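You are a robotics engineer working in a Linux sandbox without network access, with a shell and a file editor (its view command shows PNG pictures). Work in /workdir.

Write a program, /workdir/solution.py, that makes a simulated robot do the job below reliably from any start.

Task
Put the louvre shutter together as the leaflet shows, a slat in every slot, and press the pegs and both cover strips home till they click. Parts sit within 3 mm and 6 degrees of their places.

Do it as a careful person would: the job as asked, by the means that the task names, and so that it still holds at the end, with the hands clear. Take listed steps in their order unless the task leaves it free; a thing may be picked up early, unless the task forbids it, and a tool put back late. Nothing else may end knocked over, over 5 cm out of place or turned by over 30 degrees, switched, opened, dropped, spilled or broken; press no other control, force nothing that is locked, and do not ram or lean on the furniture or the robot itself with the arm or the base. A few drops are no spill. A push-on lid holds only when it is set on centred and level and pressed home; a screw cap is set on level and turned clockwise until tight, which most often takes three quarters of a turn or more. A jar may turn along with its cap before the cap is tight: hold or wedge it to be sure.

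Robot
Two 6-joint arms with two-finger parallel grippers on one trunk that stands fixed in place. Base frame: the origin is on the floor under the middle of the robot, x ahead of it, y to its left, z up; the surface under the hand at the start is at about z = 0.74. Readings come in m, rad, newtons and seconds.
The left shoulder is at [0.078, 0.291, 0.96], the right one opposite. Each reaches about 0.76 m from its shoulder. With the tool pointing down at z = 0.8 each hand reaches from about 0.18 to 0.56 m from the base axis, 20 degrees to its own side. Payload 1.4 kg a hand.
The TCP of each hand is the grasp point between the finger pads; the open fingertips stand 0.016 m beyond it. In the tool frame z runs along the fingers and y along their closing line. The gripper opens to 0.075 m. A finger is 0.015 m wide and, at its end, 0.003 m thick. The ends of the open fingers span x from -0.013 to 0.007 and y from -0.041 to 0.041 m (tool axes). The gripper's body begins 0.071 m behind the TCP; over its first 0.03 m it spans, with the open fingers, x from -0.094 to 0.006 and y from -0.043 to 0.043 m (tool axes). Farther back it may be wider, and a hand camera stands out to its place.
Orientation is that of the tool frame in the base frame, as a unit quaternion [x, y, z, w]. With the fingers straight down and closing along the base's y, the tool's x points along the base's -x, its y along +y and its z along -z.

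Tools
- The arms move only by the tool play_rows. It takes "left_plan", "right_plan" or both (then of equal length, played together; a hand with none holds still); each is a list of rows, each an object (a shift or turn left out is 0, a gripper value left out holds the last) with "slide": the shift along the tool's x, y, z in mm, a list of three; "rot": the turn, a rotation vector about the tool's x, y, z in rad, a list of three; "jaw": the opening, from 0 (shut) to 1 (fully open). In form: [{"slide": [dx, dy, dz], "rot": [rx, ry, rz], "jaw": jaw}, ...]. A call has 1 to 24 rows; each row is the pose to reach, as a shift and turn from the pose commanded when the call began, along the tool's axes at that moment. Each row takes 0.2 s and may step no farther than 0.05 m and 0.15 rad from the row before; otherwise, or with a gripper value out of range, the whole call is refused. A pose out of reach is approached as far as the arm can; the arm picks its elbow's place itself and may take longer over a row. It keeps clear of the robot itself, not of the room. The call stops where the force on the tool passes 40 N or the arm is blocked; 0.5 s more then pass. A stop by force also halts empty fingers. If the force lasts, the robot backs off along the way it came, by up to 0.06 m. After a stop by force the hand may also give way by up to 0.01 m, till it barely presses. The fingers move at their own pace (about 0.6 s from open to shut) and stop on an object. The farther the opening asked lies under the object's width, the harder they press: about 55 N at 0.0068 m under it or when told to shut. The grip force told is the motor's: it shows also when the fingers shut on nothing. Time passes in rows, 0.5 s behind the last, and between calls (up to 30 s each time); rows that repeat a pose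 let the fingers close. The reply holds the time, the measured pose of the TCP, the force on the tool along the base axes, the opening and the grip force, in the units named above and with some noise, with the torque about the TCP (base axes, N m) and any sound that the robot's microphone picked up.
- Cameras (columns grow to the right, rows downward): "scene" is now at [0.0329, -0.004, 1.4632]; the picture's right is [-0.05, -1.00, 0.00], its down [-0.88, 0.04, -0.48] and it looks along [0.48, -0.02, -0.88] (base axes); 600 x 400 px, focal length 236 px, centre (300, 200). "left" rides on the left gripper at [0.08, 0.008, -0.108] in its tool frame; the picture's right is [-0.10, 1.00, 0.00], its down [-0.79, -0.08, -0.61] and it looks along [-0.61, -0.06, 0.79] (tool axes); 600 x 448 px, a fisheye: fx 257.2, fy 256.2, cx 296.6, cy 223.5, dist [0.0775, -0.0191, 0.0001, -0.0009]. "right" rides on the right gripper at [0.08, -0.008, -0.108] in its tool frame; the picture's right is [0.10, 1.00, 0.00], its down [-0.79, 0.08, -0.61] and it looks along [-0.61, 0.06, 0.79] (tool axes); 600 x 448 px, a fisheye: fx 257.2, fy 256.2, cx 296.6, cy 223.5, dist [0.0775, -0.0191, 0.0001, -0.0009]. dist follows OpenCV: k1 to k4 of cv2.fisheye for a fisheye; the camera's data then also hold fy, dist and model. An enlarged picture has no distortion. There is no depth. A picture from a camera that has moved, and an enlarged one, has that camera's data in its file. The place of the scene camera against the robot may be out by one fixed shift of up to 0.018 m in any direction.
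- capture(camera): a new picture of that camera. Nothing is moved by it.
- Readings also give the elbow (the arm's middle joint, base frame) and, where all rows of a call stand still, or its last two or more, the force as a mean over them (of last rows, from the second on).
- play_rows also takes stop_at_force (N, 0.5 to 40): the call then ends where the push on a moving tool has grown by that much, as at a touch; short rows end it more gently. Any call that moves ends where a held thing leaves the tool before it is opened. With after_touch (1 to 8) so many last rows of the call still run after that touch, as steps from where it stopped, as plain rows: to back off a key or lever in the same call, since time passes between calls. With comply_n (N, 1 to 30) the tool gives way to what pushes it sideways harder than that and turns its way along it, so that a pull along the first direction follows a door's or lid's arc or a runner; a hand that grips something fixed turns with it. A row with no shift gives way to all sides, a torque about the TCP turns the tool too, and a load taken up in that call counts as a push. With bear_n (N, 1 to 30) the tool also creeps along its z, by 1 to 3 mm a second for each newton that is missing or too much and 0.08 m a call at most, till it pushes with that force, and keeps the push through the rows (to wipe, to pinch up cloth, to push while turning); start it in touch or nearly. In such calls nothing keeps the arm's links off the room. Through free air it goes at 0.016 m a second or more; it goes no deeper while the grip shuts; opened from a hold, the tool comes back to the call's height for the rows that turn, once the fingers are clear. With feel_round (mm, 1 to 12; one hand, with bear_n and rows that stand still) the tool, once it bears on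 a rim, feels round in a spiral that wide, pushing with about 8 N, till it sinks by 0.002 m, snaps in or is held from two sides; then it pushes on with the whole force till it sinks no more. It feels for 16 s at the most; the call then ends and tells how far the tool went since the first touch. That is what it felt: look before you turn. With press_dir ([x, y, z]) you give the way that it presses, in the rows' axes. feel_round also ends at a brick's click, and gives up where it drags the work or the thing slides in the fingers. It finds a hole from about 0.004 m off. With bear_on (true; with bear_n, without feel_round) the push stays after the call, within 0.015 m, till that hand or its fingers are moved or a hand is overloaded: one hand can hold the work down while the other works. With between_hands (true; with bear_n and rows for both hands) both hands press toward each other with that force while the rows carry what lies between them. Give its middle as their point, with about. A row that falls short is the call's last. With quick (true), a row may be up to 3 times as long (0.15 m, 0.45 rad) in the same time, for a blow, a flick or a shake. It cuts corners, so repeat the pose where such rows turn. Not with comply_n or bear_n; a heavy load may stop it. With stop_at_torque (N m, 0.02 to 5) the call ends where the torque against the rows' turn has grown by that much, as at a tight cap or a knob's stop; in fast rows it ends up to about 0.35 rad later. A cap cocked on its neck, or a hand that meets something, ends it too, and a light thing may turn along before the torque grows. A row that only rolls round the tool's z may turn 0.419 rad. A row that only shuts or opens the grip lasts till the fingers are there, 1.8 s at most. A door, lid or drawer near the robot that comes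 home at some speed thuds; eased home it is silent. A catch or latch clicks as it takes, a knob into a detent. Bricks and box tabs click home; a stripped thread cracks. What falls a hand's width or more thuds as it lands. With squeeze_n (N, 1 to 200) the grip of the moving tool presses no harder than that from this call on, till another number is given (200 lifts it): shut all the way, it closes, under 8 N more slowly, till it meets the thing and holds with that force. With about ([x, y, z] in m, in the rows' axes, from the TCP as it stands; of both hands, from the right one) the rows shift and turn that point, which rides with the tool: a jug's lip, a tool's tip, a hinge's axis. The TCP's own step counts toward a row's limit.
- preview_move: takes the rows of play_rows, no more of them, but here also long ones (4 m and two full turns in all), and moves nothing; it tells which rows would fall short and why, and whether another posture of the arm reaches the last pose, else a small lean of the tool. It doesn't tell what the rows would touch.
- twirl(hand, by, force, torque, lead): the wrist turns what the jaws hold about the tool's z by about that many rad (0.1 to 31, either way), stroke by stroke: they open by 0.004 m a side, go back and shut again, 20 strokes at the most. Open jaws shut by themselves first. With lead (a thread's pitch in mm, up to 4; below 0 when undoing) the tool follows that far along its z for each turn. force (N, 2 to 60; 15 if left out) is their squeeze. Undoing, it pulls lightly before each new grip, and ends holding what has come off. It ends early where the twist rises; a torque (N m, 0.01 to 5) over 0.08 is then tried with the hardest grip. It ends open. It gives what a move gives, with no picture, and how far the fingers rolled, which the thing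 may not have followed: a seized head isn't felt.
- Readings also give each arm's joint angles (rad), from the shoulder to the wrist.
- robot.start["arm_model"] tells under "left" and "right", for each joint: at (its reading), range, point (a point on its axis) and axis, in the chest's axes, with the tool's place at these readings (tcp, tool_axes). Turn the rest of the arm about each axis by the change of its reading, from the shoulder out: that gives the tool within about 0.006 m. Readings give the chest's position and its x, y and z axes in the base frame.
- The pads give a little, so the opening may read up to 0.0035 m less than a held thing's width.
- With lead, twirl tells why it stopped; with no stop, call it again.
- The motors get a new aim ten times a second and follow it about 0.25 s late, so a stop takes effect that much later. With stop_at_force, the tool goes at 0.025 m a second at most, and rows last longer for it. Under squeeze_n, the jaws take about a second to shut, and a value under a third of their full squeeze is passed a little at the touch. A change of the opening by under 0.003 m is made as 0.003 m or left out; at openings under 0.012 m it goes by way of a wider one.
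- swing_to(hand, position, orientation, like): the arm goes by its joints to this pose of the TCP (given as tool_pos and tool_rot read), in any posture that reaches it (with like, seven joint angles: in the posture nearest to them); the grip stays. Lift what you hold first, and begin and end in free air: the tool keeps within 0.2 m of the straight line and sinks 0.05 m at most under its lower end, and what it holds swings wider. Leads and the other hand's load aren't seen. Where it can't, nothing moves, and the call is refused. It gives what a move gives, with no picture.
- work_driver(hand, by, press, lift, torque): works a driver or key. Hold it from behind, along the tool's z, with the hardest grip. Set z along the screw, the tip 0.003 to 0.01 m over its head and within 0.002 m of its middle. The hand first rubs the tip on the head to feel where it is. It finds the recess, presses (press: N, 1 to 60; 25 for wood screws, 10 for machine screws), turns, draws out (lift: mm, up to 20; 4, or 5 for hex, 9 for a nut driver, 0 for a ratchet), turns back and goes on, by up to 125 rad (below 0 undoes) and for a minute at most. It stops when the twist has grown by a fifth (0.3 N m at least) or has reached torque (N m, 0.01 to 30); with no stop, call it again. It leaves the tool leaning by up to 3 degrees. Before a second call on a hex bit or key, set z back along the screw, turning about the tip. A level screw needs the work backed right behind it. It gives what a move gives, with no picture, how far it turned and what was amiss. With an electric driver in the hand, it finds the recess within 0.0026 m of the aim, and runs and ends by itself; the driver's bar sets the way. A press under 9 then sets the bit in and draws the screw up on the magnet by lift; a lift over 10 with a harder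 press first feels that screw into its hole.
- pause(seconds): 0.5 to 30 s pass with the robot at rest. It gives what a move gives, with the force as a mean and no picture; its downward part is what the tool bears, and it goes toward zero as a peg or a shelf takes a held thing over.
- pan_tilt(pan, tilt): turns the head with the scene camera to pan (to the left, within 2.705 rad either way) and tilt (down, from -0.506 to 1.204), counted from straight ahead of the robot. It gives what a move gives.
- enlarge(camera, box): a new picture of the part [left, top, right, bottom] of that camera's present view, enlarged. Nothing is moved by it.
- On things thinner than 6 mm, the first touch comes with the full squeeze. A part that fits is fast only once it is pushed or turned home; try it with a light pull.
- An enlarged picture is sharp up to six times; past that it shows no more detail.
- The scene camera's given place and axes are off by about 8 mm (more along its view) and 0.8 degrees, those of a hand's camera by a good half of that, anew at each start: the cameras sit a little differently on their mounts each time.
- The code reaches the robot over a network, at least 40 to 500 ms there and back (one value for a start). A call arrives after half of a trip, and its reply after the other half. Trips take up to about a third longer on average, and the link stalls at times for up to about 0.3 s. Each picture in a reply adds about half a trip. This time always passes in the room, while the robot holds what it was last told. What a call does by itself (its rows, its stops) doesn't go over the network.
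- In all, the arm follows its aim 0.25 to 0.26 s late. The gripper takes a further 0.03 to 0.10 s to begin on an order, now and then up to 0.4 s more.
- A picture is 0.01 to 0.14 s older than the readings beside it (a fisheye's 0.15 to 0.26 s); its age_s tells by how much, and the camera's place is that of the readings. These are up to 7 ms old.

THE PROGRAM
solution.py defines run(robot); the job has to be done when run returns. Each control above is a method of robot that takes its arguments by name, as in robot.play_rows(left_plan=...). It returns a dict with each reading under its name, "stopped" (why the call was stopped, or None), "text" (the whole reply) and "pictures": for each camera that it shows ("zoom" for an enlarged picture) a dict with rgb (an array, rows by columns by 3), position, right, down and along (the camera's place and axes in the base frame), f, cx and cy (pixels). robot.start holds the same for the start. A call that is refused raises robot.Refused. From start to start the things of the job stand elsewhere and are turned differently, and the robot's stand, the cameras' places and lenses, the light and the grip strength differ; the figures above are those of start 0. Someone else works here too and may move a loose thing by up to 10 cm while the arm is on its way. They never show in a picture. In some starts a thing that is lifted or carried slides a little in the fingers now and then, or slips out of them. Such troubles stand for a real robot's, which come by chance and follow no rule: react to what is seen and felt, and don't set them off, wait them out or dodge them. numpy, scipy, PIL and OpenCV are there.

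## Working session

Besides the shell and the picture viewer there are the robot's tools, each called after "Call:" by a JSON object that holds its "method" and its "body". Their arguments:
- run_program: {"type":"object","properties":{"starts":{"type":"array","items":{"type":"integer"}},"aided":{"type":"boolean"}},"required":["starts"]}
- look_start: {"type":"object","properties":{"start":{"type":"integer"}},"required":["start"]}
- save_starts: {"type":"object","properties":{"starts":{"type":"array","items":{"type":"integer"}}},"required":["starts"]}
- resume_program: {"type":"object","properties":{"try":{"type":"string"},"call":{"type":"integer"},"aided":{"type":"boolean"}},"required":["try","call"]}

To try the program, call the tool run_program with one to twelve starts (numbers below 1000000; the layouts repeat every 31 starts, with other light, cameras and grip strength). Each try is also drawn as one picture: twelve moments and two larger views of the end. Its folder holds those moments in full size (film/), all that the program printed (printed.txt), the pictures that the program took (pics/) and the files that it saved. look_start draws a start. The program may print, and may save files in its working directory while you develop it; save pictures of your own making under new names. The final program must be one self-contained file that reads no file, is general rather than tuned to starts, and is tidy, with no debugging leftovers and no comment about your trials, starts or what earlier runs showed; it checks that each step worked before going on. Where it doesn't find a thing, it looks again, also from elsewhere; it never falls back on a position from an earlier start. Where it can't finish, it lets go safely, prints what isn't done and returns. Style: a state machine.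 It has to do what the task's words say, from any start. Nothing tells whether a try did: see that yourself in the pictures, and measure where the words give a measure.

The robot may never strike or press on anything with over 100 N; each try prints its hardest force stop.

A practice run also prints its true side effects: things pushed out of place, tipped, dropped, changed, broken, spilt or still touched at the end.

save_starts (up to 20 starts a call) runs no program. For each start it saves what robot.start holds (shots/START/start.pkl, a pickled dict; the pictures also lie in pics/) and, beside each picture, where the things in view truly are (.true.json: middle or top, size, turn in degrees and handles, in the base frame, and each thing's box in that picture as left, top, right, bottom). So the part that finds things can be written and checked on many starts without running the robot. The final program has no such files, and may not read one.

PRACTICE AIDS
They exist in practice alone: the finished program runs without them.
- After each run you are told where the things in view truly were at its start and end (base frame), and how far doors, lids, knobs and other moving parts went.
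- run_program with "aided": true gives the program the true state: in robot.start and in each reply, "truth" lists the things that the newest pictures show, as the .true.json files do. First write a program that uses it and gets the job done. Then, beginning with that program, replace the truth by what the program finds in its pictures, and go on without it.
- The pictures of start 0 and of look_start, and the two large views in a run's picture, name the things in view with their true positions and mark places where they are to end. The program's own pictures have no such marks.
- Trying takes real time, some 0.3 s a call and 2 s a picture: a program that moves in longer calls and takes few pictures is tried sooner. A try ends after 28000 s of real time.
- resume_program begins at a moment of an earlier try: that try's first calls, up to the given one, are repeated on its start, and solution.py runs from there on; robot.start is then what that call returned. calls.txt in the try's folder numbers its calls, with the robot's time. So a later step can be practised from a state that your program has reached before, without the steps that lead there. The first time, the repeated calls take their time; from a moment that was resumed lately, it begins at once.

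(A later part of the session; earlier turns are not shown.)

```bash
cd /workdir && ls src dev runs | head -100 && wc -l src/*.py && cat mk.sh && cat src/a_geom.py src/b_parts.py
```

```text
dev:
base0.py
c1.py
c2.py
e1.py
e2.py
e3.py
e4.py
e5.py
e6.py
e7.py
f1.py
g1.py
g2.py
hooks.py
k0.py
lay2.py
lib.py
m1.py
m2.py
m3.py
s1.py
show.py
t1.py
t10.py
t11.py
t2.py
t3.py
t4.py
t5.py
t6.py
t7.py
t8.py
t9.py
t_ik.py
vis0.py
x1.py

runs:
002_start1
003_start0
004_start0
005_start0
006_start0
007_start0
008_start0
009_start0
010_start0
011_start0
011_start1
011_start2
011_start3
011_start4
011_start5
011_start6
011_start7
011_start8
011_start9
012_start10
012_start11
012_start12
012_start13
012_start14
012_start15
012_start16
012_start17
012_start18
012_start19
013_start10
013_start3
014_start10
015_start10
016_start16
017_start16
018_start12
018_start14
019_start12
020_start12
021_start12
022_start12
023_start12

src:
a_geom.py
b_parts.py
c_vision.py
d_search.py
e_hand.py
f_cell.py
g_survey.py
  171 src/a_geom.py
  238 src/b_parts.py
  293 src/c_vision.py
   96 src/d_search.py
  119 src/e_hand.py
  136 src/f_cell.py
  127 src/g_survey.py
 1180 total
#!/bin/bash
cd /workdir; if [ -z "$1" ]; then cat src/*.py > solution.py; else cat src/*.py dev/hooks.py "$@" > solution.py; fi; python3 -m py_compile solution.py
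"""Puts the louvre shutter together: frame, pegs, slats and cover strips.

One Gaussian belief holds the errors of both arms and all cameras and the poses of all parts.
Edge fits of the parts' models to pictures keep it up to date, and a state machine (Job) works
through the leaflet's steps, looking before and after each of them.
"""
import itertools

import cv2
import numpy as np
from scipy.spatial import ConvexHull
from scipy.spatial.transform import Rotation

MM = 0.001
TABLE = 0.74
EX, EY, EZ = np.eye(3)


class Setback(Exception):
    """A step did not go as planned; the state machine looks again and starts it anew."""


# ---------------------------------------------------------------- poses

def rot(vector):
    return cv2.Rodrigues(np.asarray(vector, float))[0]


def rotvec(T):
    return cv2.Rodrigues(np.ascontiguousarray(T[:3, :3]))[0].ravel()


def pose(R, p=(0, 0, 0)):
    T = np.eye(4)
    T[:3, :3], T[:3, 3] = R, p
    return T


def shift(x=0.0, y=0.0, z=0.0):
    return pose(np.eye(3), (x, y, z))


def turn(x=0.0, y=0.0, z=0.0):
    return pose(rot((x, y, z)))


def flat(x, y, z, yaw):
    return pose(rot((0, 0, yaw)), (x, y, z))


def yaw_of(T):
    return np.arctan2(T[1, 0] - T[0, 1], T[0, 0] + T[1, 1])


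def inv(T):
    return pose(T[:3, :3].T, -T[:3, :3].T @ T[:3, 3])


def apply(T, points):
    return np.asarray(points, float) @ T[:3, :3].T + T[:3, 3]


def from_twist(d):
    return pose(rot(d[3:]), d[:3])


def twist(A, B):
    """The shift and turn from pose A to pose B, in A's axes."""
    D = inv(A) @ B
    return np.r_[D[:3, 3], rotvec(D)]


def between(A, B, share):
    return A @ from_twist(share * twist(A, B))


def adjoint(T):
    R, p = T[:3, :3], T[:3, 3]
    A = np.zeros((6, 6))
    A[:3, :3] = A[3:, 3:] = R
    A[:3, 3:] = np.array([[0, -p[2], p[1]], [p[2], 0, -p[0]], [-p[1], p[0], 0]]) @ R
    return A


def norm(v):
    return np.linalg.norm(v, axis=-1)


def unit(v):
    return v / (norm(v)[..., None] + 1e-12)


def wrap(angle):
    return (angle + np.pi) % (2 * np.pi) - np.pi


# ---------------------------------------------------------------- arm kinematics

SIDE = {'left': 1, 'right': -1}
DOWN = pose(np.diag([-1.0, 1.0, -1.0]))
JOINT_MIN = np.array([-2.583, -1.536, 0.035, -1.536, 0.035, -2.059])
JOINT_MAX = np.array([3.019, 2.059, 3.054, 1.536, 3.107, 2.059])
STIFFNESS = np.array([80.0, 80.0, 80.0, 10.0, 10.0, 10.0])
UPPER_ARM, FOREARM, FOREARM_BEND = 0.264, np.hypot(0.245, 0.06), np.arctan2(0.06, 0.245)
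WRIST, TOOL_LENGTH, TOOL_OFFSET = 0.074, 0.1663, 0.044
LINK_MASSES = ((1, 1.4, (0, 0, 0.13)), (2, 1.0, (0.12, 0, 0.05)), (3, 0.45, (0, 0, -0.04)),
               (4, 0.4, (0, 0, -0.01)), (6, 0.7, (-0.04, 0, -0.1)))


def arm_base(side):
    return np.array([0.06, 0.3 * side, 0.96])


def chain(side, q):
    """The poses of the six links and of the tool."""
    steps = (pose(rot((0, 0, -side * q[0])), arm_base(side)),
             pose(rot((0, q[1], 0)), (0.02, 0, 0)),
             pose(rot((0, q[2] - np.pi / 2, 0)), (0, 0, UPPER_ARM)),
             pose(rot((0, q[3] - np.pi / 2, 0)), (0.245, 0, 0.06)),
             pose(rot((side * (q[4] - np.pi / 2), 0, 0)), (0, 0, -WRIST)),
             turn(z=side * q[5]),
             shift(-TOOL_OFFSET, 0, -TOOL_LENGTH) @ DOWN)
    return list(itertools.accumulate(steps, np.matmul))


def forward(side, q):
    return chain(side, q)[-1]


def joint_twists(side, links, point=(0, 0, 0)):
    """6 x 6: the speed of `point` and the turn of the tool for each joint."""
    local = (-side * EZ, EY, EY, EY, side * EX, side * EZ)
    axes = np.array([T[:3, :3] @ a for T, a in zip(links, local)])
    arms = np.asarray(point) - np.array([T[:3, 3] for T in links[:6]])
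    return np.c_[np.cross(axes, arms), axes].T


def gravity_torques(side, links):
    torques = np.zeros(6)
    for link, mass, centre in LINK_MASSES:
        lift = joint_twists(side, links, apply(links[link], centre))[2]
        torques[:link + 1] -= 9.81 * mass * lift[:link + 1]
    return torques


def inverse(side, T):
    """Joint angles for tool poses (..., 4, 4); NaN where the arm is too short."""
    x, z = T[..., :3, 0], T[..., :3, 2]
    w = T[..., :3, 3] - TOOL_OFFSET * x - TOOL_LENGTH * z - arm_base(side)
    azimuth = np.arctan2(w[..., 1], w[..., 0])
    c, s = np.cos(azimuth), np.sin(azimuth)
    roll = np.arcsin(np.clip(c * z[..., 1] - s * z[..., 0], -1, 1))
    pitch = np.arctan2(-(c * z[..., 0] + s * z[..., 1]), -z[..., 2])
    r = np.hypot(w[..., 0], w[..., 1]) - 0.02 + WRIST * np.sin(pitch)
    h = w[..., 2] + WRIST * np.cos(pitch)
    cosine = (r * r + h * h - UPPER_ARM ** 2 - FOREARM ** 2) / (2 * UPPER_ARM * FOREARM)
    bend = np.arccos(np.where(np.abs(cosine) <= 1, cosine, np.nan))
    q1 = np.arctan2(r, h) - np.arctan2(FOREARM * np.sin(bend), UPPER_ARM + FOREARM * np.cos(bend))
    q2 = bend + FOREARM_BEND
    out, across = -(c * x[..., 0] + s * x[..., 1]), s * x[..., 0] - c * x[..., 1]
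    ahead = np.cos(pitch) * out + np.sin(pitch) * x[..., 2]
    up = np.sin(pitch) * out - np.cos(pitch) * x[..., 2]
    spin = np.arctan2(np.cos(roll) * across + np.sin(roll) * up, ahead)
    return np.stack([-side * azimuth, q1, q2, pitch + np.pi - q1 - q2,
                     np.pi / 2 + side * roll, side * spin], -1)


def leeway(q):
    """How far joint angles are from their limits and from a stretched elbow; below 0 if out of reach."""
    room = np.minimum(q - JOINT_MIN, JOINT_MAX - q).min(-1)
    return np.nan_to_num(np.minimum(room, (q[..., 2] - FOREARM_BEND) / 3), nan=-1.0)


# ---------------------------------------------------------------- models of the parts

SLOT_X = -87.57 * MM + 25 * MM * np.arange(9)
SLOT_SLANT = np.radians(40)
RAIL_X, STILE_Y, PEG_Y, PIN_X, PIN_Y = 137 * MM, 78 * MM, 74 * MM, 85 * MM, 73 * MM
OPENING, FINGERTIP = 75 * MM, 16 * MM
LIGHT_ON_DARK, PALE_ON_DARK, DARK_ON_LIGHT = (1.0, -0.5, 0.0), (0.6, 0.1, 0.0), (0.0, -1.0, 0.0)


def corners(low, high):
    return np.array(list(itertools.product(*zip(low, high))), float)


def block(half, chamfer=0.0, centre=(0, 0, 0)):
    """The corners of a box, with all its edges chamfered."""
    half = np.asarray(half, float)
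    sizes = [half - chamfer * (1 - axis) for axis in np.eye(3)] if chamfer else [half]
    return np.vstack([corners(-size, size) for size in sizes]) + centre


def rod(rings, centre=(0, 0, 0), sides=16):
    """The corners of an upright round rod, from (radius, height) pairs."""
    angles = np.arange(sides) * 2 * np.pi / sides
    return np.array([(r * np.cos(a), r * np.sin(a), z) for r, z in rings for a in angles]) + centre


class Shape:
    """Convex pieces that hide things, and points on the edges that a camera sees.

    An edge point has a place, a tangent, a direction into its face, that face's normal and the
    normal of the face beyond the edge.
    """

    def __init__(self, half, colour=LIGHT_ON_DARK, step=3 * MM):
        self.half, self.colour, self.step = np.asarray(half, float), np.float32(colour), step
        self.pieces, self.vertices, self.edges = [], np.zeros((0, 3)), np.zeros((0, 5, 3))

    def rim(self):
        """Points round the middle of the shape's box."""
        along = np.linspace(-self.half[0], self.half[0], 2 + int(self.half[0] / (14 * MM)))
        return np.array([(x, y, 0) for x in along for y in (-self.half[1], self.half[1])])

    def add_edge(self, a, b, face, beyond):
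        a, b = np.asarray(a, float), np.asarray(b, float)
        length, tangent = norm(b - a), unit(b - a)
        inward = np.cross(face, tangent)
        inward *= -np.sign(inward @ beyond)
        count, margin = max(3, round(length / self.step)), min(MM, length / 8)
        places = margin + (np.arange(count) + 0.5) / count * (length - 2 * margin)
        rows = [(a + s * tangent, tangent, inward, face, beyond) for s in places]
        self.edges = np.concatenate([self.edges, rows])

    def add_piece(self, points, edges=True, shortest=2.5 * MM):
        hull = ConvexHull(points)
        self.pieces.append(np.unique(hull.equations.round(7) + 0.0, axis=0))
        self.vertices = np.vstack([self.vertices, points[hull.vertices]])
        for i, neighbours in enumerate(hull.neighbors if edges else ()):
            for k, j in enumerate(neighbours):
                a, b = points[np.delete(hull.simplices[i], k)]
                face, beyond = hull.equations[i, :3], hull.equations[j, :3]
                if face @ beyond < 0.999 and norm(b - a) > shortest:
                    self.add_edge(a, b, face, beyond)
        return self

    def add_hole(self, centre, radius):
        out = rod([(1, 0)], sides=12)
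        rows = [(centre + radius * u, np.cross(EZ, u), u, EZ, -u) for u in out]
        self.edges = np.concatenate([self.edges, rows])

    def drop_edges(self, unwanted):
        self.edges = self.edges[~unwanted(*(self.edges[:, 0].T / MM))]


def stile_shape(side):
    """The slots face -side along y and run down toward -x."""
    shape = Shape(np.array([155, 18, 16]) * MM)
    shape.add_piece(block(shape.half))
    shape.drop_edges(lambda x, y, z: (z > 15.9) & (y * side < -17.9)
                     & (np.abs(x[:, None] - SLOT_X / MM).min(1) < 5.4))
    top, mouth, back, width = 16 * MM, -18 * MM * side, -10 * MM * side, 4.4 * MM
    for x in SLOT_X:
        shape.add_edge((x - width, back, top), (x + width, back, top), EZ, -side * EY)
        for s in (-1, 1):
            shape.add_edge((x + s * width, mouth, top), (x + s * width, back, top), EZ, -s * EX)
    for s in (-1, 1):
        shape.add_hole((s * RAIL_X, (PEG_Y - STILE_Y) * side, top), 4.2 * MM)
        shape.add_hole((s * PIN_X, (PIN_Y - STILE_Y) * side, top), 3.25 * MM)
    return shape


def rail_shape():
    """Its length lies along x."""
    shape = Shape(np.array([86, 18, 16]) * MM)
    shape.add_piece(block(np.array([60, 18, 16]) * MM))
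    for s in (-1, 1):
        tenon = np.vstack([block(np.array([12, 12, 5]) * MM, centre=(s * 72 * MM, 0, 0)),
                           block(np.array([13, 10, 3]) * MM, centre=(s * 73 * MM, 0, 0))])
        shape.add_piece(tenon, shortest=4 * MM)
        shape.add_hole((s * PEG_Y, 0, 5 * MM), 4.3 * MM)
    shape.drop_edges(lambda x, y, z: (np.abs(np.abs(x) - 60) < 0.1) & (np.abs(y) < 12.1) & (np.abs(z) < 5.1))
    return shape


def slat_shape():
    """Its length lies along x and its thickness along y."""
    shape = Shape(np.array([67, 3, 16]) * MM, PALE_ON_DARK)
    return shape.add_piece(block(shape.half, 1.5 * MM))


def peg_shape():
    shape = Shape(np.array([4, 4, 20.5]) * MM, DARK_ON_LIGHT, 2 * MM)
    rings = np.array([(2.5, -20.5), (4, -16.5), (4, 20.5)]) * MM
    return shape.add_piece(rod(rings), shortest=MM)


def strip_shape():
    shape = Shape(np.array([118, 13, 5]) * MM, (1.0, -0.7, 0.0))
    return shape.add_piece(block(shape.half, 0.9 * MM))


def stand_shape(half, solid=False):
    shape = Shape(np.array(half) * MM, (1.0, -1.0, 0.0))
    return shape.add_piece(block(shape.half)) if solid else shape


FINGER_FRONT = 6 * MM
FINGER_LEVELS = np.array([(16, -4.9, 1.7), (12, -9.2, 2.4), (0, -19.4, 4.5), (-11.5, -26.4, 6.6),
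                          (-20, -32, 9.9), (-40, -44, 18.5), (-66, -58, 24)]) * MM  # z, rear x, thickness


def finger_shape(side):
    """Its pad lies in the plane y = 0 and faces -side; the other axes are the tool's."""
    shape = Shape(np.zeros(3))
    for levels in (FINGER_LEVELS[:4], FINGER_LEVELS[3:]):
        shape.add_piece(np.array([(x, side * y, z) for z, rear, thick in levels
                                  for x in (FINGER_FRONT, rear) for y in (0, thick)]), edges=False)
    return shape


def open_jaws_shape():
    """The outline of the fully open fingers, as their own camera sees it."""
    shape = Shape(np.zeros(3), DARK_ON_LIGHT, 0.7 * MM)
    for s in (-1, 1):
        pad = s * OPENING / 2
        outer = [(FINGER_FRONT, pad + s * thick, z) for z, _, thick in FINGER_LEVELS[:6]]
        rear = [(x, pad, z) for z, x, _ in FINGER_LEVELS[:5]]
        shape.add_edge((FINGER_FRONT, pad, FINGERTIP), rear[0], -s * EY, EZ)
        for line, face, beyond in ((outer, EX, s * EY), (rear, -s * EY, -EX)):
            for a, b in zip(line, line[1:]):
                shape.add_edge(a, b, face, beyond)
    return shape


def palm_shape():
    shape = Shape(np.zeros(3))
    shape.add_piece(corners((-0.094, -0.05, -0.11), (0.01, 0.05, -0.064)), edges=False)
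    shape.add_piece(corners((0.0, -0.022, -0.14), (0.11, 0.022, -0.1)), edges=False)
    return shape.add_piece(corners((-0.085, -0.04, -0.2), (0.0, 0.04, -0.11)), edges=False)


def link_shapes():
    """Rough boxes round the upper arm, the forearm and the wrist, by the number of their link."""
    boxes = {1: ((-0.04, -0.05, -0.04), (0.04, 0.05, 0.3)), 2: ((-0.04, -0.05, -0.04), (0.28, 0.05, 0.1)),
             3: ((-0.04, -0.05, -0.11), (0.08, 0.05, 0.04))}
    return {link: Shape(np.zeros(3)).add_piece(corners(*box), edges=False) for link, box in boxes.items()}


def hand_spheres():
    """Spheres round a hand, with a margin: centre, radius, and the side of the finger that carries it."""
    fingers = [(x, s * thick, z, 1.5 * MM, s) for z, rear, thick in FINGER_LEVELS[[0, 2, 4, 5]]
               for x in np.linspace(rear, FINGER_FRONT, 3) for s in (-1, 1)]
    palm = [(x, y, -0.088, 0.027, 0) for x in (-0.077, -0.011) for y in (-0.028, 0.028)]
    rest = [(0.085, 0, -0.118, 0.028, 0), (0.04, 0, -0.125, 0.02, 0),
            (-0.044, 0, -0.115, 0.05, 0), (-0.044, 0, -0.175, 0.055, 0)]
    return np.array(fingers + palm + rest)


def box_distance(points, T, half):
    d = np.abs((points - T[:3, 3]) @ T[:3, :3]) - half
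    return norm(np.maximum(d, 0)) + np.minimum(d.max(-1), 0)


# ---------------------------------------------------------------- ways to hold the parts

HALF_TURN = turn(z=np.pi)
SPHERES = hand_spheres()


class Grasps:
    """Tool poses on a part: as the fingers close (`taken`) and once the pads have squared it up (`held`).

    `turns` are the part's symmetries.
    """

    def __init__(self, shape, rows, turns):
        body = SPHERES[SPHERES[:, 4] == 0]
        rows = [row for row in rows
                if (box_distance(apply(row[0], body[:, :3]), np.eye(4), shape.half) > body[:, 3]).all()]
        self.taken, self.held, self.opening, self.roll, self.cost = map(np.array, zip(*rows))
        self.turns = np.array(turns)


def tip_grasp(x, z, pitch, roll=0.0):
    """The tool pose whose lowest fingertip corner lies at (x, z) on a part."""
    corner = 0.5 * MM + 3 * MM * np.clip(-2 * pitch, -1, 1)
    return (shift(x, 0, z + 4 * MM * abs(np.sin(pitch))) @ turn(x=roll) @ DOWN @ turn(y=pitch)
            @ shift(-corner, 0, -FINGERTIP))


def bar_grasps(shape, places, symmetric):
    rows = []
    for x, pitch, roll, flip in itertools.product(np.array(places) * MM, (0, -0.25, 0.25, -0.5, -0.7),
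                                                  (0, -0.2, 0.2, -0.38, 0.38), (0,) if symmetric else (0, np.pi)):
        lean = turn(z=flip) @ shift(z=(8 + 19 * abs(roll)) * MM) @ DOWN @ turn(y=pitch)
        rows.append((shift(x) @ turn(x=roll) @ lean, shift(x) @ lean, (48 + 20 * abs(roll)) * MM, roll,
                     70 * x * x + 1.5 * pitch * pitch + 4 * abs(roll)))
    return Grasps(shape, rows, [np.eye(4), HALF_TURN][:1 + symmetric])


def slat_grasps(shape):
    rows = [(tip_grasp(0, 5 * MM, pitch, roll), tip_grasp(0, 5 * MM, pitch), 20 * MM, roll,
             2 * abs(pitch) + 3 * abs(roll))
            for pitch in (0, -0.2, 0.2, -0.4) for roll in np.linspace(-0.7, 0.7, 15)]
    return Grasps(shape, rows, [np.eye(4), HALF_TURN])


def peg_grasps(shape):
    tools = {pitch: tip_grasp(0, 12.5 * MM, pitch) for pitch in (0, -0.2, -0.35, -0.5)}
    rows = [(T, T, 20 * MM, 0, pitch * pitch) for pitch, T in tools.items()]
    return Grasps(shape, rows, [turn(z=yaw) for yaw in np.arange(18) * np.pi / 9])


def strip_grasps(shape):
    rows = [(tip_grasp(x, -2.5 * MM, pitch),) * 2 + (38 * MM, 0, 15 * abs(x) + 2 * pitch * pitch)
            for x in (0, -0.02, 0.02) for pitch in (0, -0.2, 0.2, -0.35, -0.5)]
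    return Grasps(shape, rows, [np.eye(4), HALF_TURN])
```

```bash
cd /workdir && cat src/c_vision.py src/d_search.py
```

```text
# ---------------------------------------------------------------- the belief

class Belief:
    """A joint Gaussian over the errors of all its members (arms, cameras, parts)."""

    def __init__(self):
        self.cov, self.members = np.zeros((0, 0)), []

    def enrol(self, member, sigma):
        member.at = slice(len(self.cov), len(self.cov) + len(sigma))
        self.cov = np.pad(self.cov, (0, len(sigma)))
        self.members.append(member)
        self.widen(member.at, sigma)

    def widen(self, at, sigma, keep=1.0):
        """Keeps a share of what is known of some errors and adds new doubt to them."""
        keep = np.broadcast_to(keep, len(sigma))
        self.cov[at] *= keep[:, None]
        self.cov[:, at] *= keep
        self.cov[at, at] += np.diag(np.square(sigma))

    def update(self, H, residual):
        """A Kalman update with measurements of unit variance."""
        gain = np.linalg.solve(H @ self.cov @ H.T + np.eye(len(H)), H @ self.cov).T
        error = gain @ residual
        self.cov = self.cov - gain @ H @ self.cov
        self.cov = (self.cov + self.cov.T) / 2
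        for member in self.members:
            member.correct(error[member.at])


class Body:
    """Something rigid, with an uncertain pose on its parent (None: the room)."""

    def __init__(self, belief, T, sigma, parent=None, shape=None, name=''):
        self.belief, self.T, self.parent, self.shape, self.name = belief, T.copy(), parent, shape, name
        belief.enrol(self, sigma)

    def world(self):
        return self.T if self.parent is None else self.parent.world() @ self.T

    def jacobian(self):
        J = np.zeros((6, len(self.belief.cov))) if self.parent is None else self.parent.jacobian()
        J[:, self.at] += adjoint(self.world())
        return J

    def correct(self, error):
        self.T = self.T @ from_twist(error)

    def put(self, parent, T, sigma):
        self.parent, self.T = parent, T.copy()
        self.belief.widen(self.at, sigma, 0.0)

    def doubt(self, sigma):
        self.belief.widen(self.at, sigma)

    def rides_on(self, other):
        return self.parent is other or (isinstance(self.parent, Body) and self.parent.rides_on(other))


def on_plane(distance, angle):
    """The doubt about something that lies flat."""
    return np.array([distance, distance, 0.1 * MM, 0.001, 0.001, angle])


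class ArmModel:
    """Where a tool truly is, given the joint readings.

    The errors are the arm's seat, joint offsets, sag under gravity and slack that changes as it moves.
    """
    SEAT, OFFSET, SAG, SLACK = (slice(6 * i, 6 * i + 6) for i in range(4))
    SLACK_SIGMA = np.array([2.0, 1.0, 1.0, 2.5, 2.5, 2.5]) * MM

    def __init__(self, belief, side, q):
        self.belief, self.side, self.error = belief, side, np.zeros(24)
        self.error[self.SAG] = np.array([0, 0.7, 1.5, 3.5, 0.5, 0]) * MM
        sigma = np.r_[15, 15, 10, 12, 12, 15, 15, 15, 20, 35, 25, 25, 0, 0.6, 1, 3, 3, 0] * MM
        belief.enrol(self, np.r_[sigma, self.SLACK_SIGMA])
        self.q = q
        self.read(q)

    def read(self, q):
        keep = np.exp(-np.abs(q - self.q) / np.array([0.02, 0.2, 0.2, 0.15, 0.1, 0.1]))
        self.error[self.SLACK] *= keep
        self.belief.widen(slice(self.at.stop - 6, self.at.stop), self.SLACK_SIGMA * np.sqrt(1 - keep ** 2), keep)
        self.q, self.load = q, gravity_torques(self.side, chain(self.side, q))
        self.correct(0.0)

    def seat(self):
        return shift(*arm_base(self.side)) @ from_twist(self.error[self.SEAT]) @ shift(*-arm_base(self.side))

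    def bias(self, load):
        return self.error[self.OFFSET] + self.error[self.SAG] * load + self.error[self.SLACK]

    def correct(self, error):
        self.error += error
        self.links = self.seat() @ np.array(chain(self.side, self.q + self.bias(self.load)))

    def world(self):
        return self.links[-1]

    def jacobian(self):
        J, joints = np.zeros((6, len(self.belief.cov))), joint_twists(self.side, self.links)
        J[:, self.at] = np.c_[adjoint(shift(*arm_base(self.side))), joints, joints * self.load, joints]
        return J

    def rough_joints(self, T):
        """The readings that go with true tool poses (..., 4, 4), with the sag as it is now."""
        return inverse(self.side, inv(self.seat()) @ T) - self.bias(self.load)

    def joints_for(self, T):
        q = inverse(self.side, inv(self.seat()) @ T)
        if np.isnan(q).any():
            raise Setback('a pose is out of reach')
        return q - self.bias(gravity_torques(self.side, chain(self.side, q - self.bias(self.load))))


# ---------------------------------------------------------------- pictures

def camera_pose(picture):
    U, _, V = np.linalg.svd(np.c_[picture['right'], picture['down'], picture['along']])
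    return pose(U @ V, picture['position'])


def sample(image, pixels):
    pixels = np.asarray(pixels, np.float32)
    return cv2.remap(image, pixels[..., 0], pixels[..., 1], cv2.INTER_LINEAR, borderMode=cv2.BORDER_REPLICATE)


class View:
    """A picture and the camera that took it."""

    def __init__(self, picture, camera):
        self.camera, self.rgb = camera, np.float32(picture['rgb'])
        self.size = np.array(self.rgb.shape[1::-1])
        self.focal = np.array([picture['f'], picture.get('fy', picture['f'])])
        self.centre = np.array([picture['cx'], picture['cy']]) - 0.5
        self.dist = picture['dist'] if picture.get('model') == 'fisheye' else None
        self.level = max(np.percentile(self.rgb[::4, ::4, 1], 70), 40) / 120

    def lens(self, points):
        """Pixels of points given in the camera's axes."""
        if self.dist is None:
            return self.centre + self.focal * points[..., :2] / np.maximum(points[..., 2:], MM)
        radius = norm(points[..., :2])
        angle = np.arctan2(radius, points[..., 2])
        bent = angle * np.polyval(np.r_[self.dist[::-1], 1], angle ** 2)
        return self.centre + self.focal * points[..., :2] * (bent / np.maximum(radius, 1e-9))[..., None]

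    def project(self, points):
        return self.lens(apply(inv(self.camera.world()), points))

    def shows(self, pixels, margin=4):
        inside = ((pixels > margin) & (pixels < self.size - 1 - margin)).all(-1)
        return inside if self.dist is None else inside & (norm(pixels - self.centre) < 1.08 * self.focal[0])

    def channel(self, colour, blur):
        return cv2.GaussianBlur(self.rgb @ colour / np.float32(self.level), (0, 0), blur)


def first_hit(eye, rays, shape, T, grow=0.0):
    """How far rays go till they enter a shape; infinite where they miss it."""
    eye, rays = apply(inv(T), eye), rays @ T[:3, :3]
    nearest = np.full(len(rays), np.inf)
    for planes in shape.pieces:
        slope = rays @ planes[:, :3].T
        reach = (grow - planes[:, 3] - planes[:, :3] @ eye) / np.where(np.abs(slope) < 1e-9, 1e-9, slope)
        enter = np.where(slope <= -1e-9, reach, -np.inf).max(1)
        leave = np.where(slope > -1e-9, reach, np.inf).min(1)
        nearest = np.where((enter < leave) & (enter > 0), np.minimum(nearest, enter), nearest)
    return nearest


class Fit:
    """The pose of a body that lays its edges on those of a picture."""
    FLOOR = np.array([0.15, 0.15, 0.15, 1.5, 1.5, 1.5]) * MM
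    CONTRAST = 6.0

    def __init__(self, view, body, others):
        self.view, self.body = view, body
        self.start = inv(view.camera.world()) @ body.world()
        self.H = adjoint(inv(body.world())) @ (body.jacobian() - view.camera.jacobian())
        self.cov = self.H @ body.belief.cov @ self.H.T + np.diag(self.FLOOR ** 2) / 100
        self.others = [(shape, inv(body.world()) @ T, grow, alike) for shape, T, grow, alike in others]
        self.image = view.channel(body.shape.colour, 0.6)
        self.offset, self.info, self.score, self.count = np.zeros(6), np.zeros((6, 6)), 0.0, 0
        self.edges = self.visible_edges(self.offset)

    def visible_edges(self, offset):
        shape, T = self.body.shape, self.start @ from_twist(offset)
        eye, up = inv(T)[:3, 3], self.body.world()[2, :3]
        place, _, _, face, beyond = shape.edges.transpose(1, 0, 2)
        rays = unit(place - eye)
        outline = (rays * beyond).sum(1) > 0.0
        lit = ((face - beyond) @ up > 0.6) & (self.body.name not in ('peg', 'strip'))
        seen = apply(T, place)
        edges = shape.edges[((rays * face).sum(1) < -0.02) & (outline | lit) & (seen[:, 2] > 0)
                            & self.view.shows(self.view.lens(seen))]
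        place, tangent, inward = edges[:, :3].transpose(1, 0, 2)
        rays, distance = unit(place - eye), norm(place - eye)
        outward = unit(np.cross(rays, tangent))
        outward *= -np.sign((outward * inward).sum(1))[:, None]
        past = unit(rays + outward * 2 / self.view.focal[0])
        keep = first_hit(eye, rays, shape, np.eye(4)) > distance - 2 * MM
        for other, U, grow, alike in self.others:
            keep &= first_hit(eye, rays, other, U, grow) > distance + grow
            if alike:
                keep &= np.isinf(first_hit(eye, past, other, U))
        return edges[keep]

    def project(self, offset):
        """Pixels of the edge points, their normals toward the face, and their change with the offset."""
        T = self.start @ from_twist(offset)
        place, tangent, inward = self.edges[:, :3].transpose(1, 0, 2)
        pixels = self.view.lens(apply(T, place))
        G = np.stack([self.view.lens(apply(T, place + 1e-5 * e)) - pixels for e in np.eye(3)], -1) / 1e-5
        normals = unit(np.einsum('nij,nj->ni', G, tangent)) @ [[0, 1], [-1, 0]]
        normals *= np.sign(np.einsum('ni,nij,nj->n', normals, G, inward))[:, None]
        return pixels, normals, np.concatenate([G, np.cross(place[:, None], G)], -1)

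    def guesses(self, count=3):
        """Likely offsets, from scoring many draws on ever sharper pictures."""
        pixels, normals, J = (a[::len(self.edges) // 150 + 1] for a in self.project(np.zeros(6)))
        values, vectors = np.linalg.eigh(self.cov)
        root = vectors * np.sqrt(np.maximum(values, 0))
        moves = (J @ root).reshape(-1, 6)
        values, vectors = np.linalg.eigh(moves.T @ moves / len(pixels))
        root, moves, spread = root @ vectors, moves @ vectors, np.sqrt(np.maximum(values, 1e-9))
        if spread.max() < 1.2:
            return [np.zeros(6)]
        random = np.random.default_rng(0)
        best, jitter = np.zeros((1, 6)), np.full(6, 1.4)
        for blur in np.geomspace(max(spread.max() / 5, 1.5), 1.2, 4):
            image = self.view.channel(self.body.shape.colour, blur)
            slopes = np.dstack(np.gradient(image)[::-1]) * np.float32(blur * 2.5 / 25)
            draws = np.vstack([best, best[np.arange(2500) % len(best)] + random.normal(size=(2500, 6)) * jitter])
            seen = sample(slopes, pixels + (draws @ moves.T).reshape(len(draws), -1, 2))
            merit = np.tanh((seen * normals).sum(-1)).mean(1) - 0.004 * (draws ** 2).sum(1)
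            draws, best = draws[np.argsort(-merit)[:600]], []
            while len(draws) and len(best) < 12:
                best.append(draws[0])
                draws = draws[norm((draws - draws[0]) * spread) > 1.5 * blur]
            best, jitter = np.array(best), np.minimum(0.8 * blur / spread, 0.8)
        return list(best[:count] @ root.T)

    def measure(self, pixels, normals, reach):
        """How far along the normals the picture's edges lie, and how strong they are."""
        steps = np.arange(-reach - 1.5, reach + 1.51, 0.5)
        line = pixels[:, None] + steps[:, None] * normals[:, None]
        along = normals[:, None] @ [[0, 1], [-1, 0]]
        profile = sum(sample(self.image, line + k * along) for k in (-1, 0, 1)) / 3
        slope, steps, rows = profile[:, 4:] - profile[:, :-4], steps[2:-2], np.arange(len(pixels))
        peak = (slope[:, 1:-1] >= slope[:, :-2]) & (slope[:, 1:-1] > slope[:, 2:])
        j = 1 + np.argmax(peak * slope[:, 1:-1] * np.exp(-0.5 * (steps[1:-1] / reach) ** 2), 1)
        a, b, c = slope[rows, j - 1], slope[rows, j], slope[rows, j + 1]
        where = steps[j] + 0.25 * np.clip((a - c) / np.minimum(a - 2 * b + c, -1e-6), -2, 2)
        return where, np.where(peak[rows, j - 1] & (b > self.CONTRAST), b, 0.0)

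    def refine(self, offset):
        prior = np.linalg.inv(self.cov)
        self.edges = self.visible_edges(offset)
        if len(self.edges) < 8:
            return 0.0, offset, np.zeros((6, 6)), np.zeros(6), self.edges
        coarse = max(1.0, 0.3 * MM * self.view.focal[0] / norm(self.start[:3, 3]))
        for reach in np.array([4, 3, 2, 2]) * coarse:
            pixels, normals, J = self.project(offset)
            J = np.einsum('ni,nij->nj', normals, J)
            where, strength = self.measure(pixels, normals, reach)
            target = where + J @ offset
            for _ in range(3):
                miss = target - J @ offset
                weight = np.minimum(strength / 20, 1) / (1 + (2.5 * miss / reach) ** 2) ** 2 * (3 / reach) ** 2
                info, pull = J.T @ (J * weight[:, None]), J.T @ (weight * target)
                offset = np.linalg.solve(info + prior, pull)
        agree = (strength > 0) * np.exp(-0.5 * ((target - J @ offset) / (0.8 * coarse)) ** 2)
        return agree.mean() - 0.002 * offset @ prior @ offset, offset, info, pull, self.edges

    def solve(self):
        if len(self.edges) >= 8:
            results = [self.refine(guess) for guess in self.guesses()]
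            self.score, self.offset, self.info, self.pull, self.edges = max(results, key=lambda r: r[0])
            self.count = len(self.edges)
        return self

    def accept(self):
        """Tells the belief what was seen, allowing for small errors that all edge points share."""
        soften = np.linalg.inv(np.eye(6) + self.info * self.FLOOR ** 2)
        info, pull = soften @ self.info, soften @ self.pull
        values, vectors = np.linalg.eigh((info + info.T) / 2)
        root, vectors = np.sqrt(values[values > 1]), vectors[:, values > 1]
        self.body.belief.update((vectors * root).T @ self.H, vectors.T @ pull / root)


# ---------------------------------------------------------------- finding things on the bench

CELL = 2 * MM
GRID_ORIGIN, GRID_SIZE = np.array([0.1, -0.7]), (420, 650)
GRID = GRID_ORIGIN + CELL * np.dstack(np.meshgrid(*map(np.arange, GRID_SIZE)))


def top_view(views, z):
    """The pictures laid on the level plane at height z; columns run along x and rows along y."""
    points = np.dstack([GRID, np.full(GRID.shape[:2], z)])
    image, best = np.zeros(points.shape, np.float32), np.zeros(GRID.shape[:2])
    for view in views:
        pixels = view.project(points)
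        merit = np.minimum(pixels, view.size - 1 - pixels).min(-1) * view.focal[0] ** 2
        image[merit > best] = sample(view.rgb, pixels)[merit > best]
        best = np.maximum(best, merit)
    return image / np.float32(views[0].level)


def cells(points):
    """Rows and columns of the grid under points."""
    index = np.clip(np.nan_to_num((points[..., :2] - GRID_ORIGIN) / CELL + 0.5), 0, np.array(GRID_SIZE) - 1).astype(int)
    return index[..., 1], index[..., 0]


def outline(points):
    """The convex outline of points, as a polygon on the grid."""
    return cv2.convexHull(np.int32(np.round((points[:, :2] - GRID_ORIGIN) / CELL)))


def disc(radius):
    size = 2 * round(radius / CELL) + 1
    return cv2.getStructuringElement(cv2.MORPH_ELLIPSE, (size, size))


def woodiness(image):
    """Above 0 for wood, below 0 for the green that covers most of a top view's middle."""
    tint = (image[..., 0] - image[..., 1]) / (image[..., 0] + image[..., 1] + 20)
    middle = (np.abs(GRID - (0.5, -0.12)) < (0.13, 0.25)).all(-1)
    return tint - np.percentile(tint[middle], 30) - 0.055


def find_bars(image, colour, length, width, count, row=(0,)):
    """The best places (merit, x, y, yaw) in a top view for a wooden rectangle, or for a row of them side by side."""
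    side = int(np.hypot(*GRID_SIZE))
    value, wood = image @ np.float32(colour), np.clip(woodiness(image) * 30, -1, 1)
    layers = np.dstack([cv2.Sobel(value, -1, 1, 0) / 80, cv2.Sobel(value, -1, 0, 1) / 80, wood])
    long, wide = round(length / CELL), max(1, round(width / CELL))
    found = []
    for yaw in np.linspace(0, np.pi, round(0.6 * long) + 10, endpoint=False):
        back = np.c_[rot((0, 0, yaw))[:2, :2], np.zeros(2)]
        back[:, 2] = np.array(GRID_SIZE) / 2 - back[:, :2] @ (side / 2, side / 2)
        turned = cv2.warpAffine(cv2.transform(layers, rot((0, 0, -yaw))), back, (side, side),
                                flags=cv2.INTER_LINEAR | cv2.WARP_INVERSE_MAP)
        along, across, wood = cv2.split(np.clip(turned, -1, 1))
        along, across = cv2.blur(along, (1, wide)), cv2.blur(across, (long, 1))
        merit = 3 * cv2.blur(wood, (long, wide)) - 3
        for sign in (1, -1):
            merit += np.roll(cv2.dilate(sign * across, np.ones((3, 1))), sign * wide // 2, 0)
            merit += 0.7 * np.roll(cv2.dilate(sign * along, np.ones((1, 5))), sign * long // 2, 1)
        merit = cv2.GaussianBlur(sum(np.roll(merit, -round(y / CELL), 0) for y in row) / len(row) / 3.4, (0, 0), 0.8)
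        for v, u in np.argwhere((merit > 0.4) & (merit >= cv2.dilate(merit, np.ones((9, 9))))):
            found.append((merit[v, u], *(GRID_ORIGIN + CELL * (back @ (u, v, 1))), yaw))
    found, best = np.array(sorted(found, reverse=True)).reshape(-1, 4), []
    while len(found) and len(best) < count:
        best.append(found[0])
        local = (found[:, 1:3] - found[0, 1:3]) @ rot((0, 0, found[0, 3]))[:2, :2]
        found = found[(np.abs(local[:, 0]) > length / 2) | (np.abs(local[:, 1]) > max(0.8 * width, 18 * MM))]
    return best


class Bench:
    """A map of the bench without the kit: its free top, and what stands on it or beside it."""
    WALL_GAP = 25 * MM

    def __init__(self, views, known):
        image = cv2.GaussianBlur(top_view(views, TABLE), (0, 0), 0.8)
        green = np.uint8((woodiness(image) < 0) & (image[..., 1] > 1.15 * image[..., 2]))
        green = cv2.morphologyEx(cv2.morphologyEx(green, cv2.MORPH_CLOSE, disc(4 * MM)), cv2.MORPH_OPEN, disc(4 * MM))
        x, y = GRID[..., 0], GRID[..., 1]
        rows = np.abs(y[:, 0] + 0.05) < 0.3
        self.front = np.percentile(np.where(green, x, 9).min(1)[rows], 30)
        columns = (x[0] > self.front + 0.02) & (x[0] < 0.9)
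        self.left_edge = np.percentile(np.where(green, y, -9).max(0)[columns], 75)
        eye, hidden = views[0].camera.world()[:3, 3], np.zeros_like(green)
        for points in known:
            cv2.fillConvexPoly(hidden, outline(eye + (points - eye) * ((TABLE - eye[2]) / (points - eye)[:, 2:])), 1)
        on_top = (x > self.front) & (y < self.left_edge)
        other = np.uint8(on_top & ((green | cv2.dilate(hidden, disc(6 * MM))) == 0))
        self.other = cv2.morphologyEx(other, cv2.MORPH_OPEN, disc(6 * MM))
        tall = cv2.dilate(cv2.morphologyEx(self.other, cv2.MORPH_OPEN, disc(0.05)), disc(0.03)) & self.other
        tall = (tall > 0) & (x > 0.55) | (y > self.left_edge + self.WALL_GAP)
        self.to_tall = CELL * cv2.distanceTransform(np.uint8(~tall), cv2.DIST_L2, 5)
        self.off_top = np.uint8(~on_top)
```

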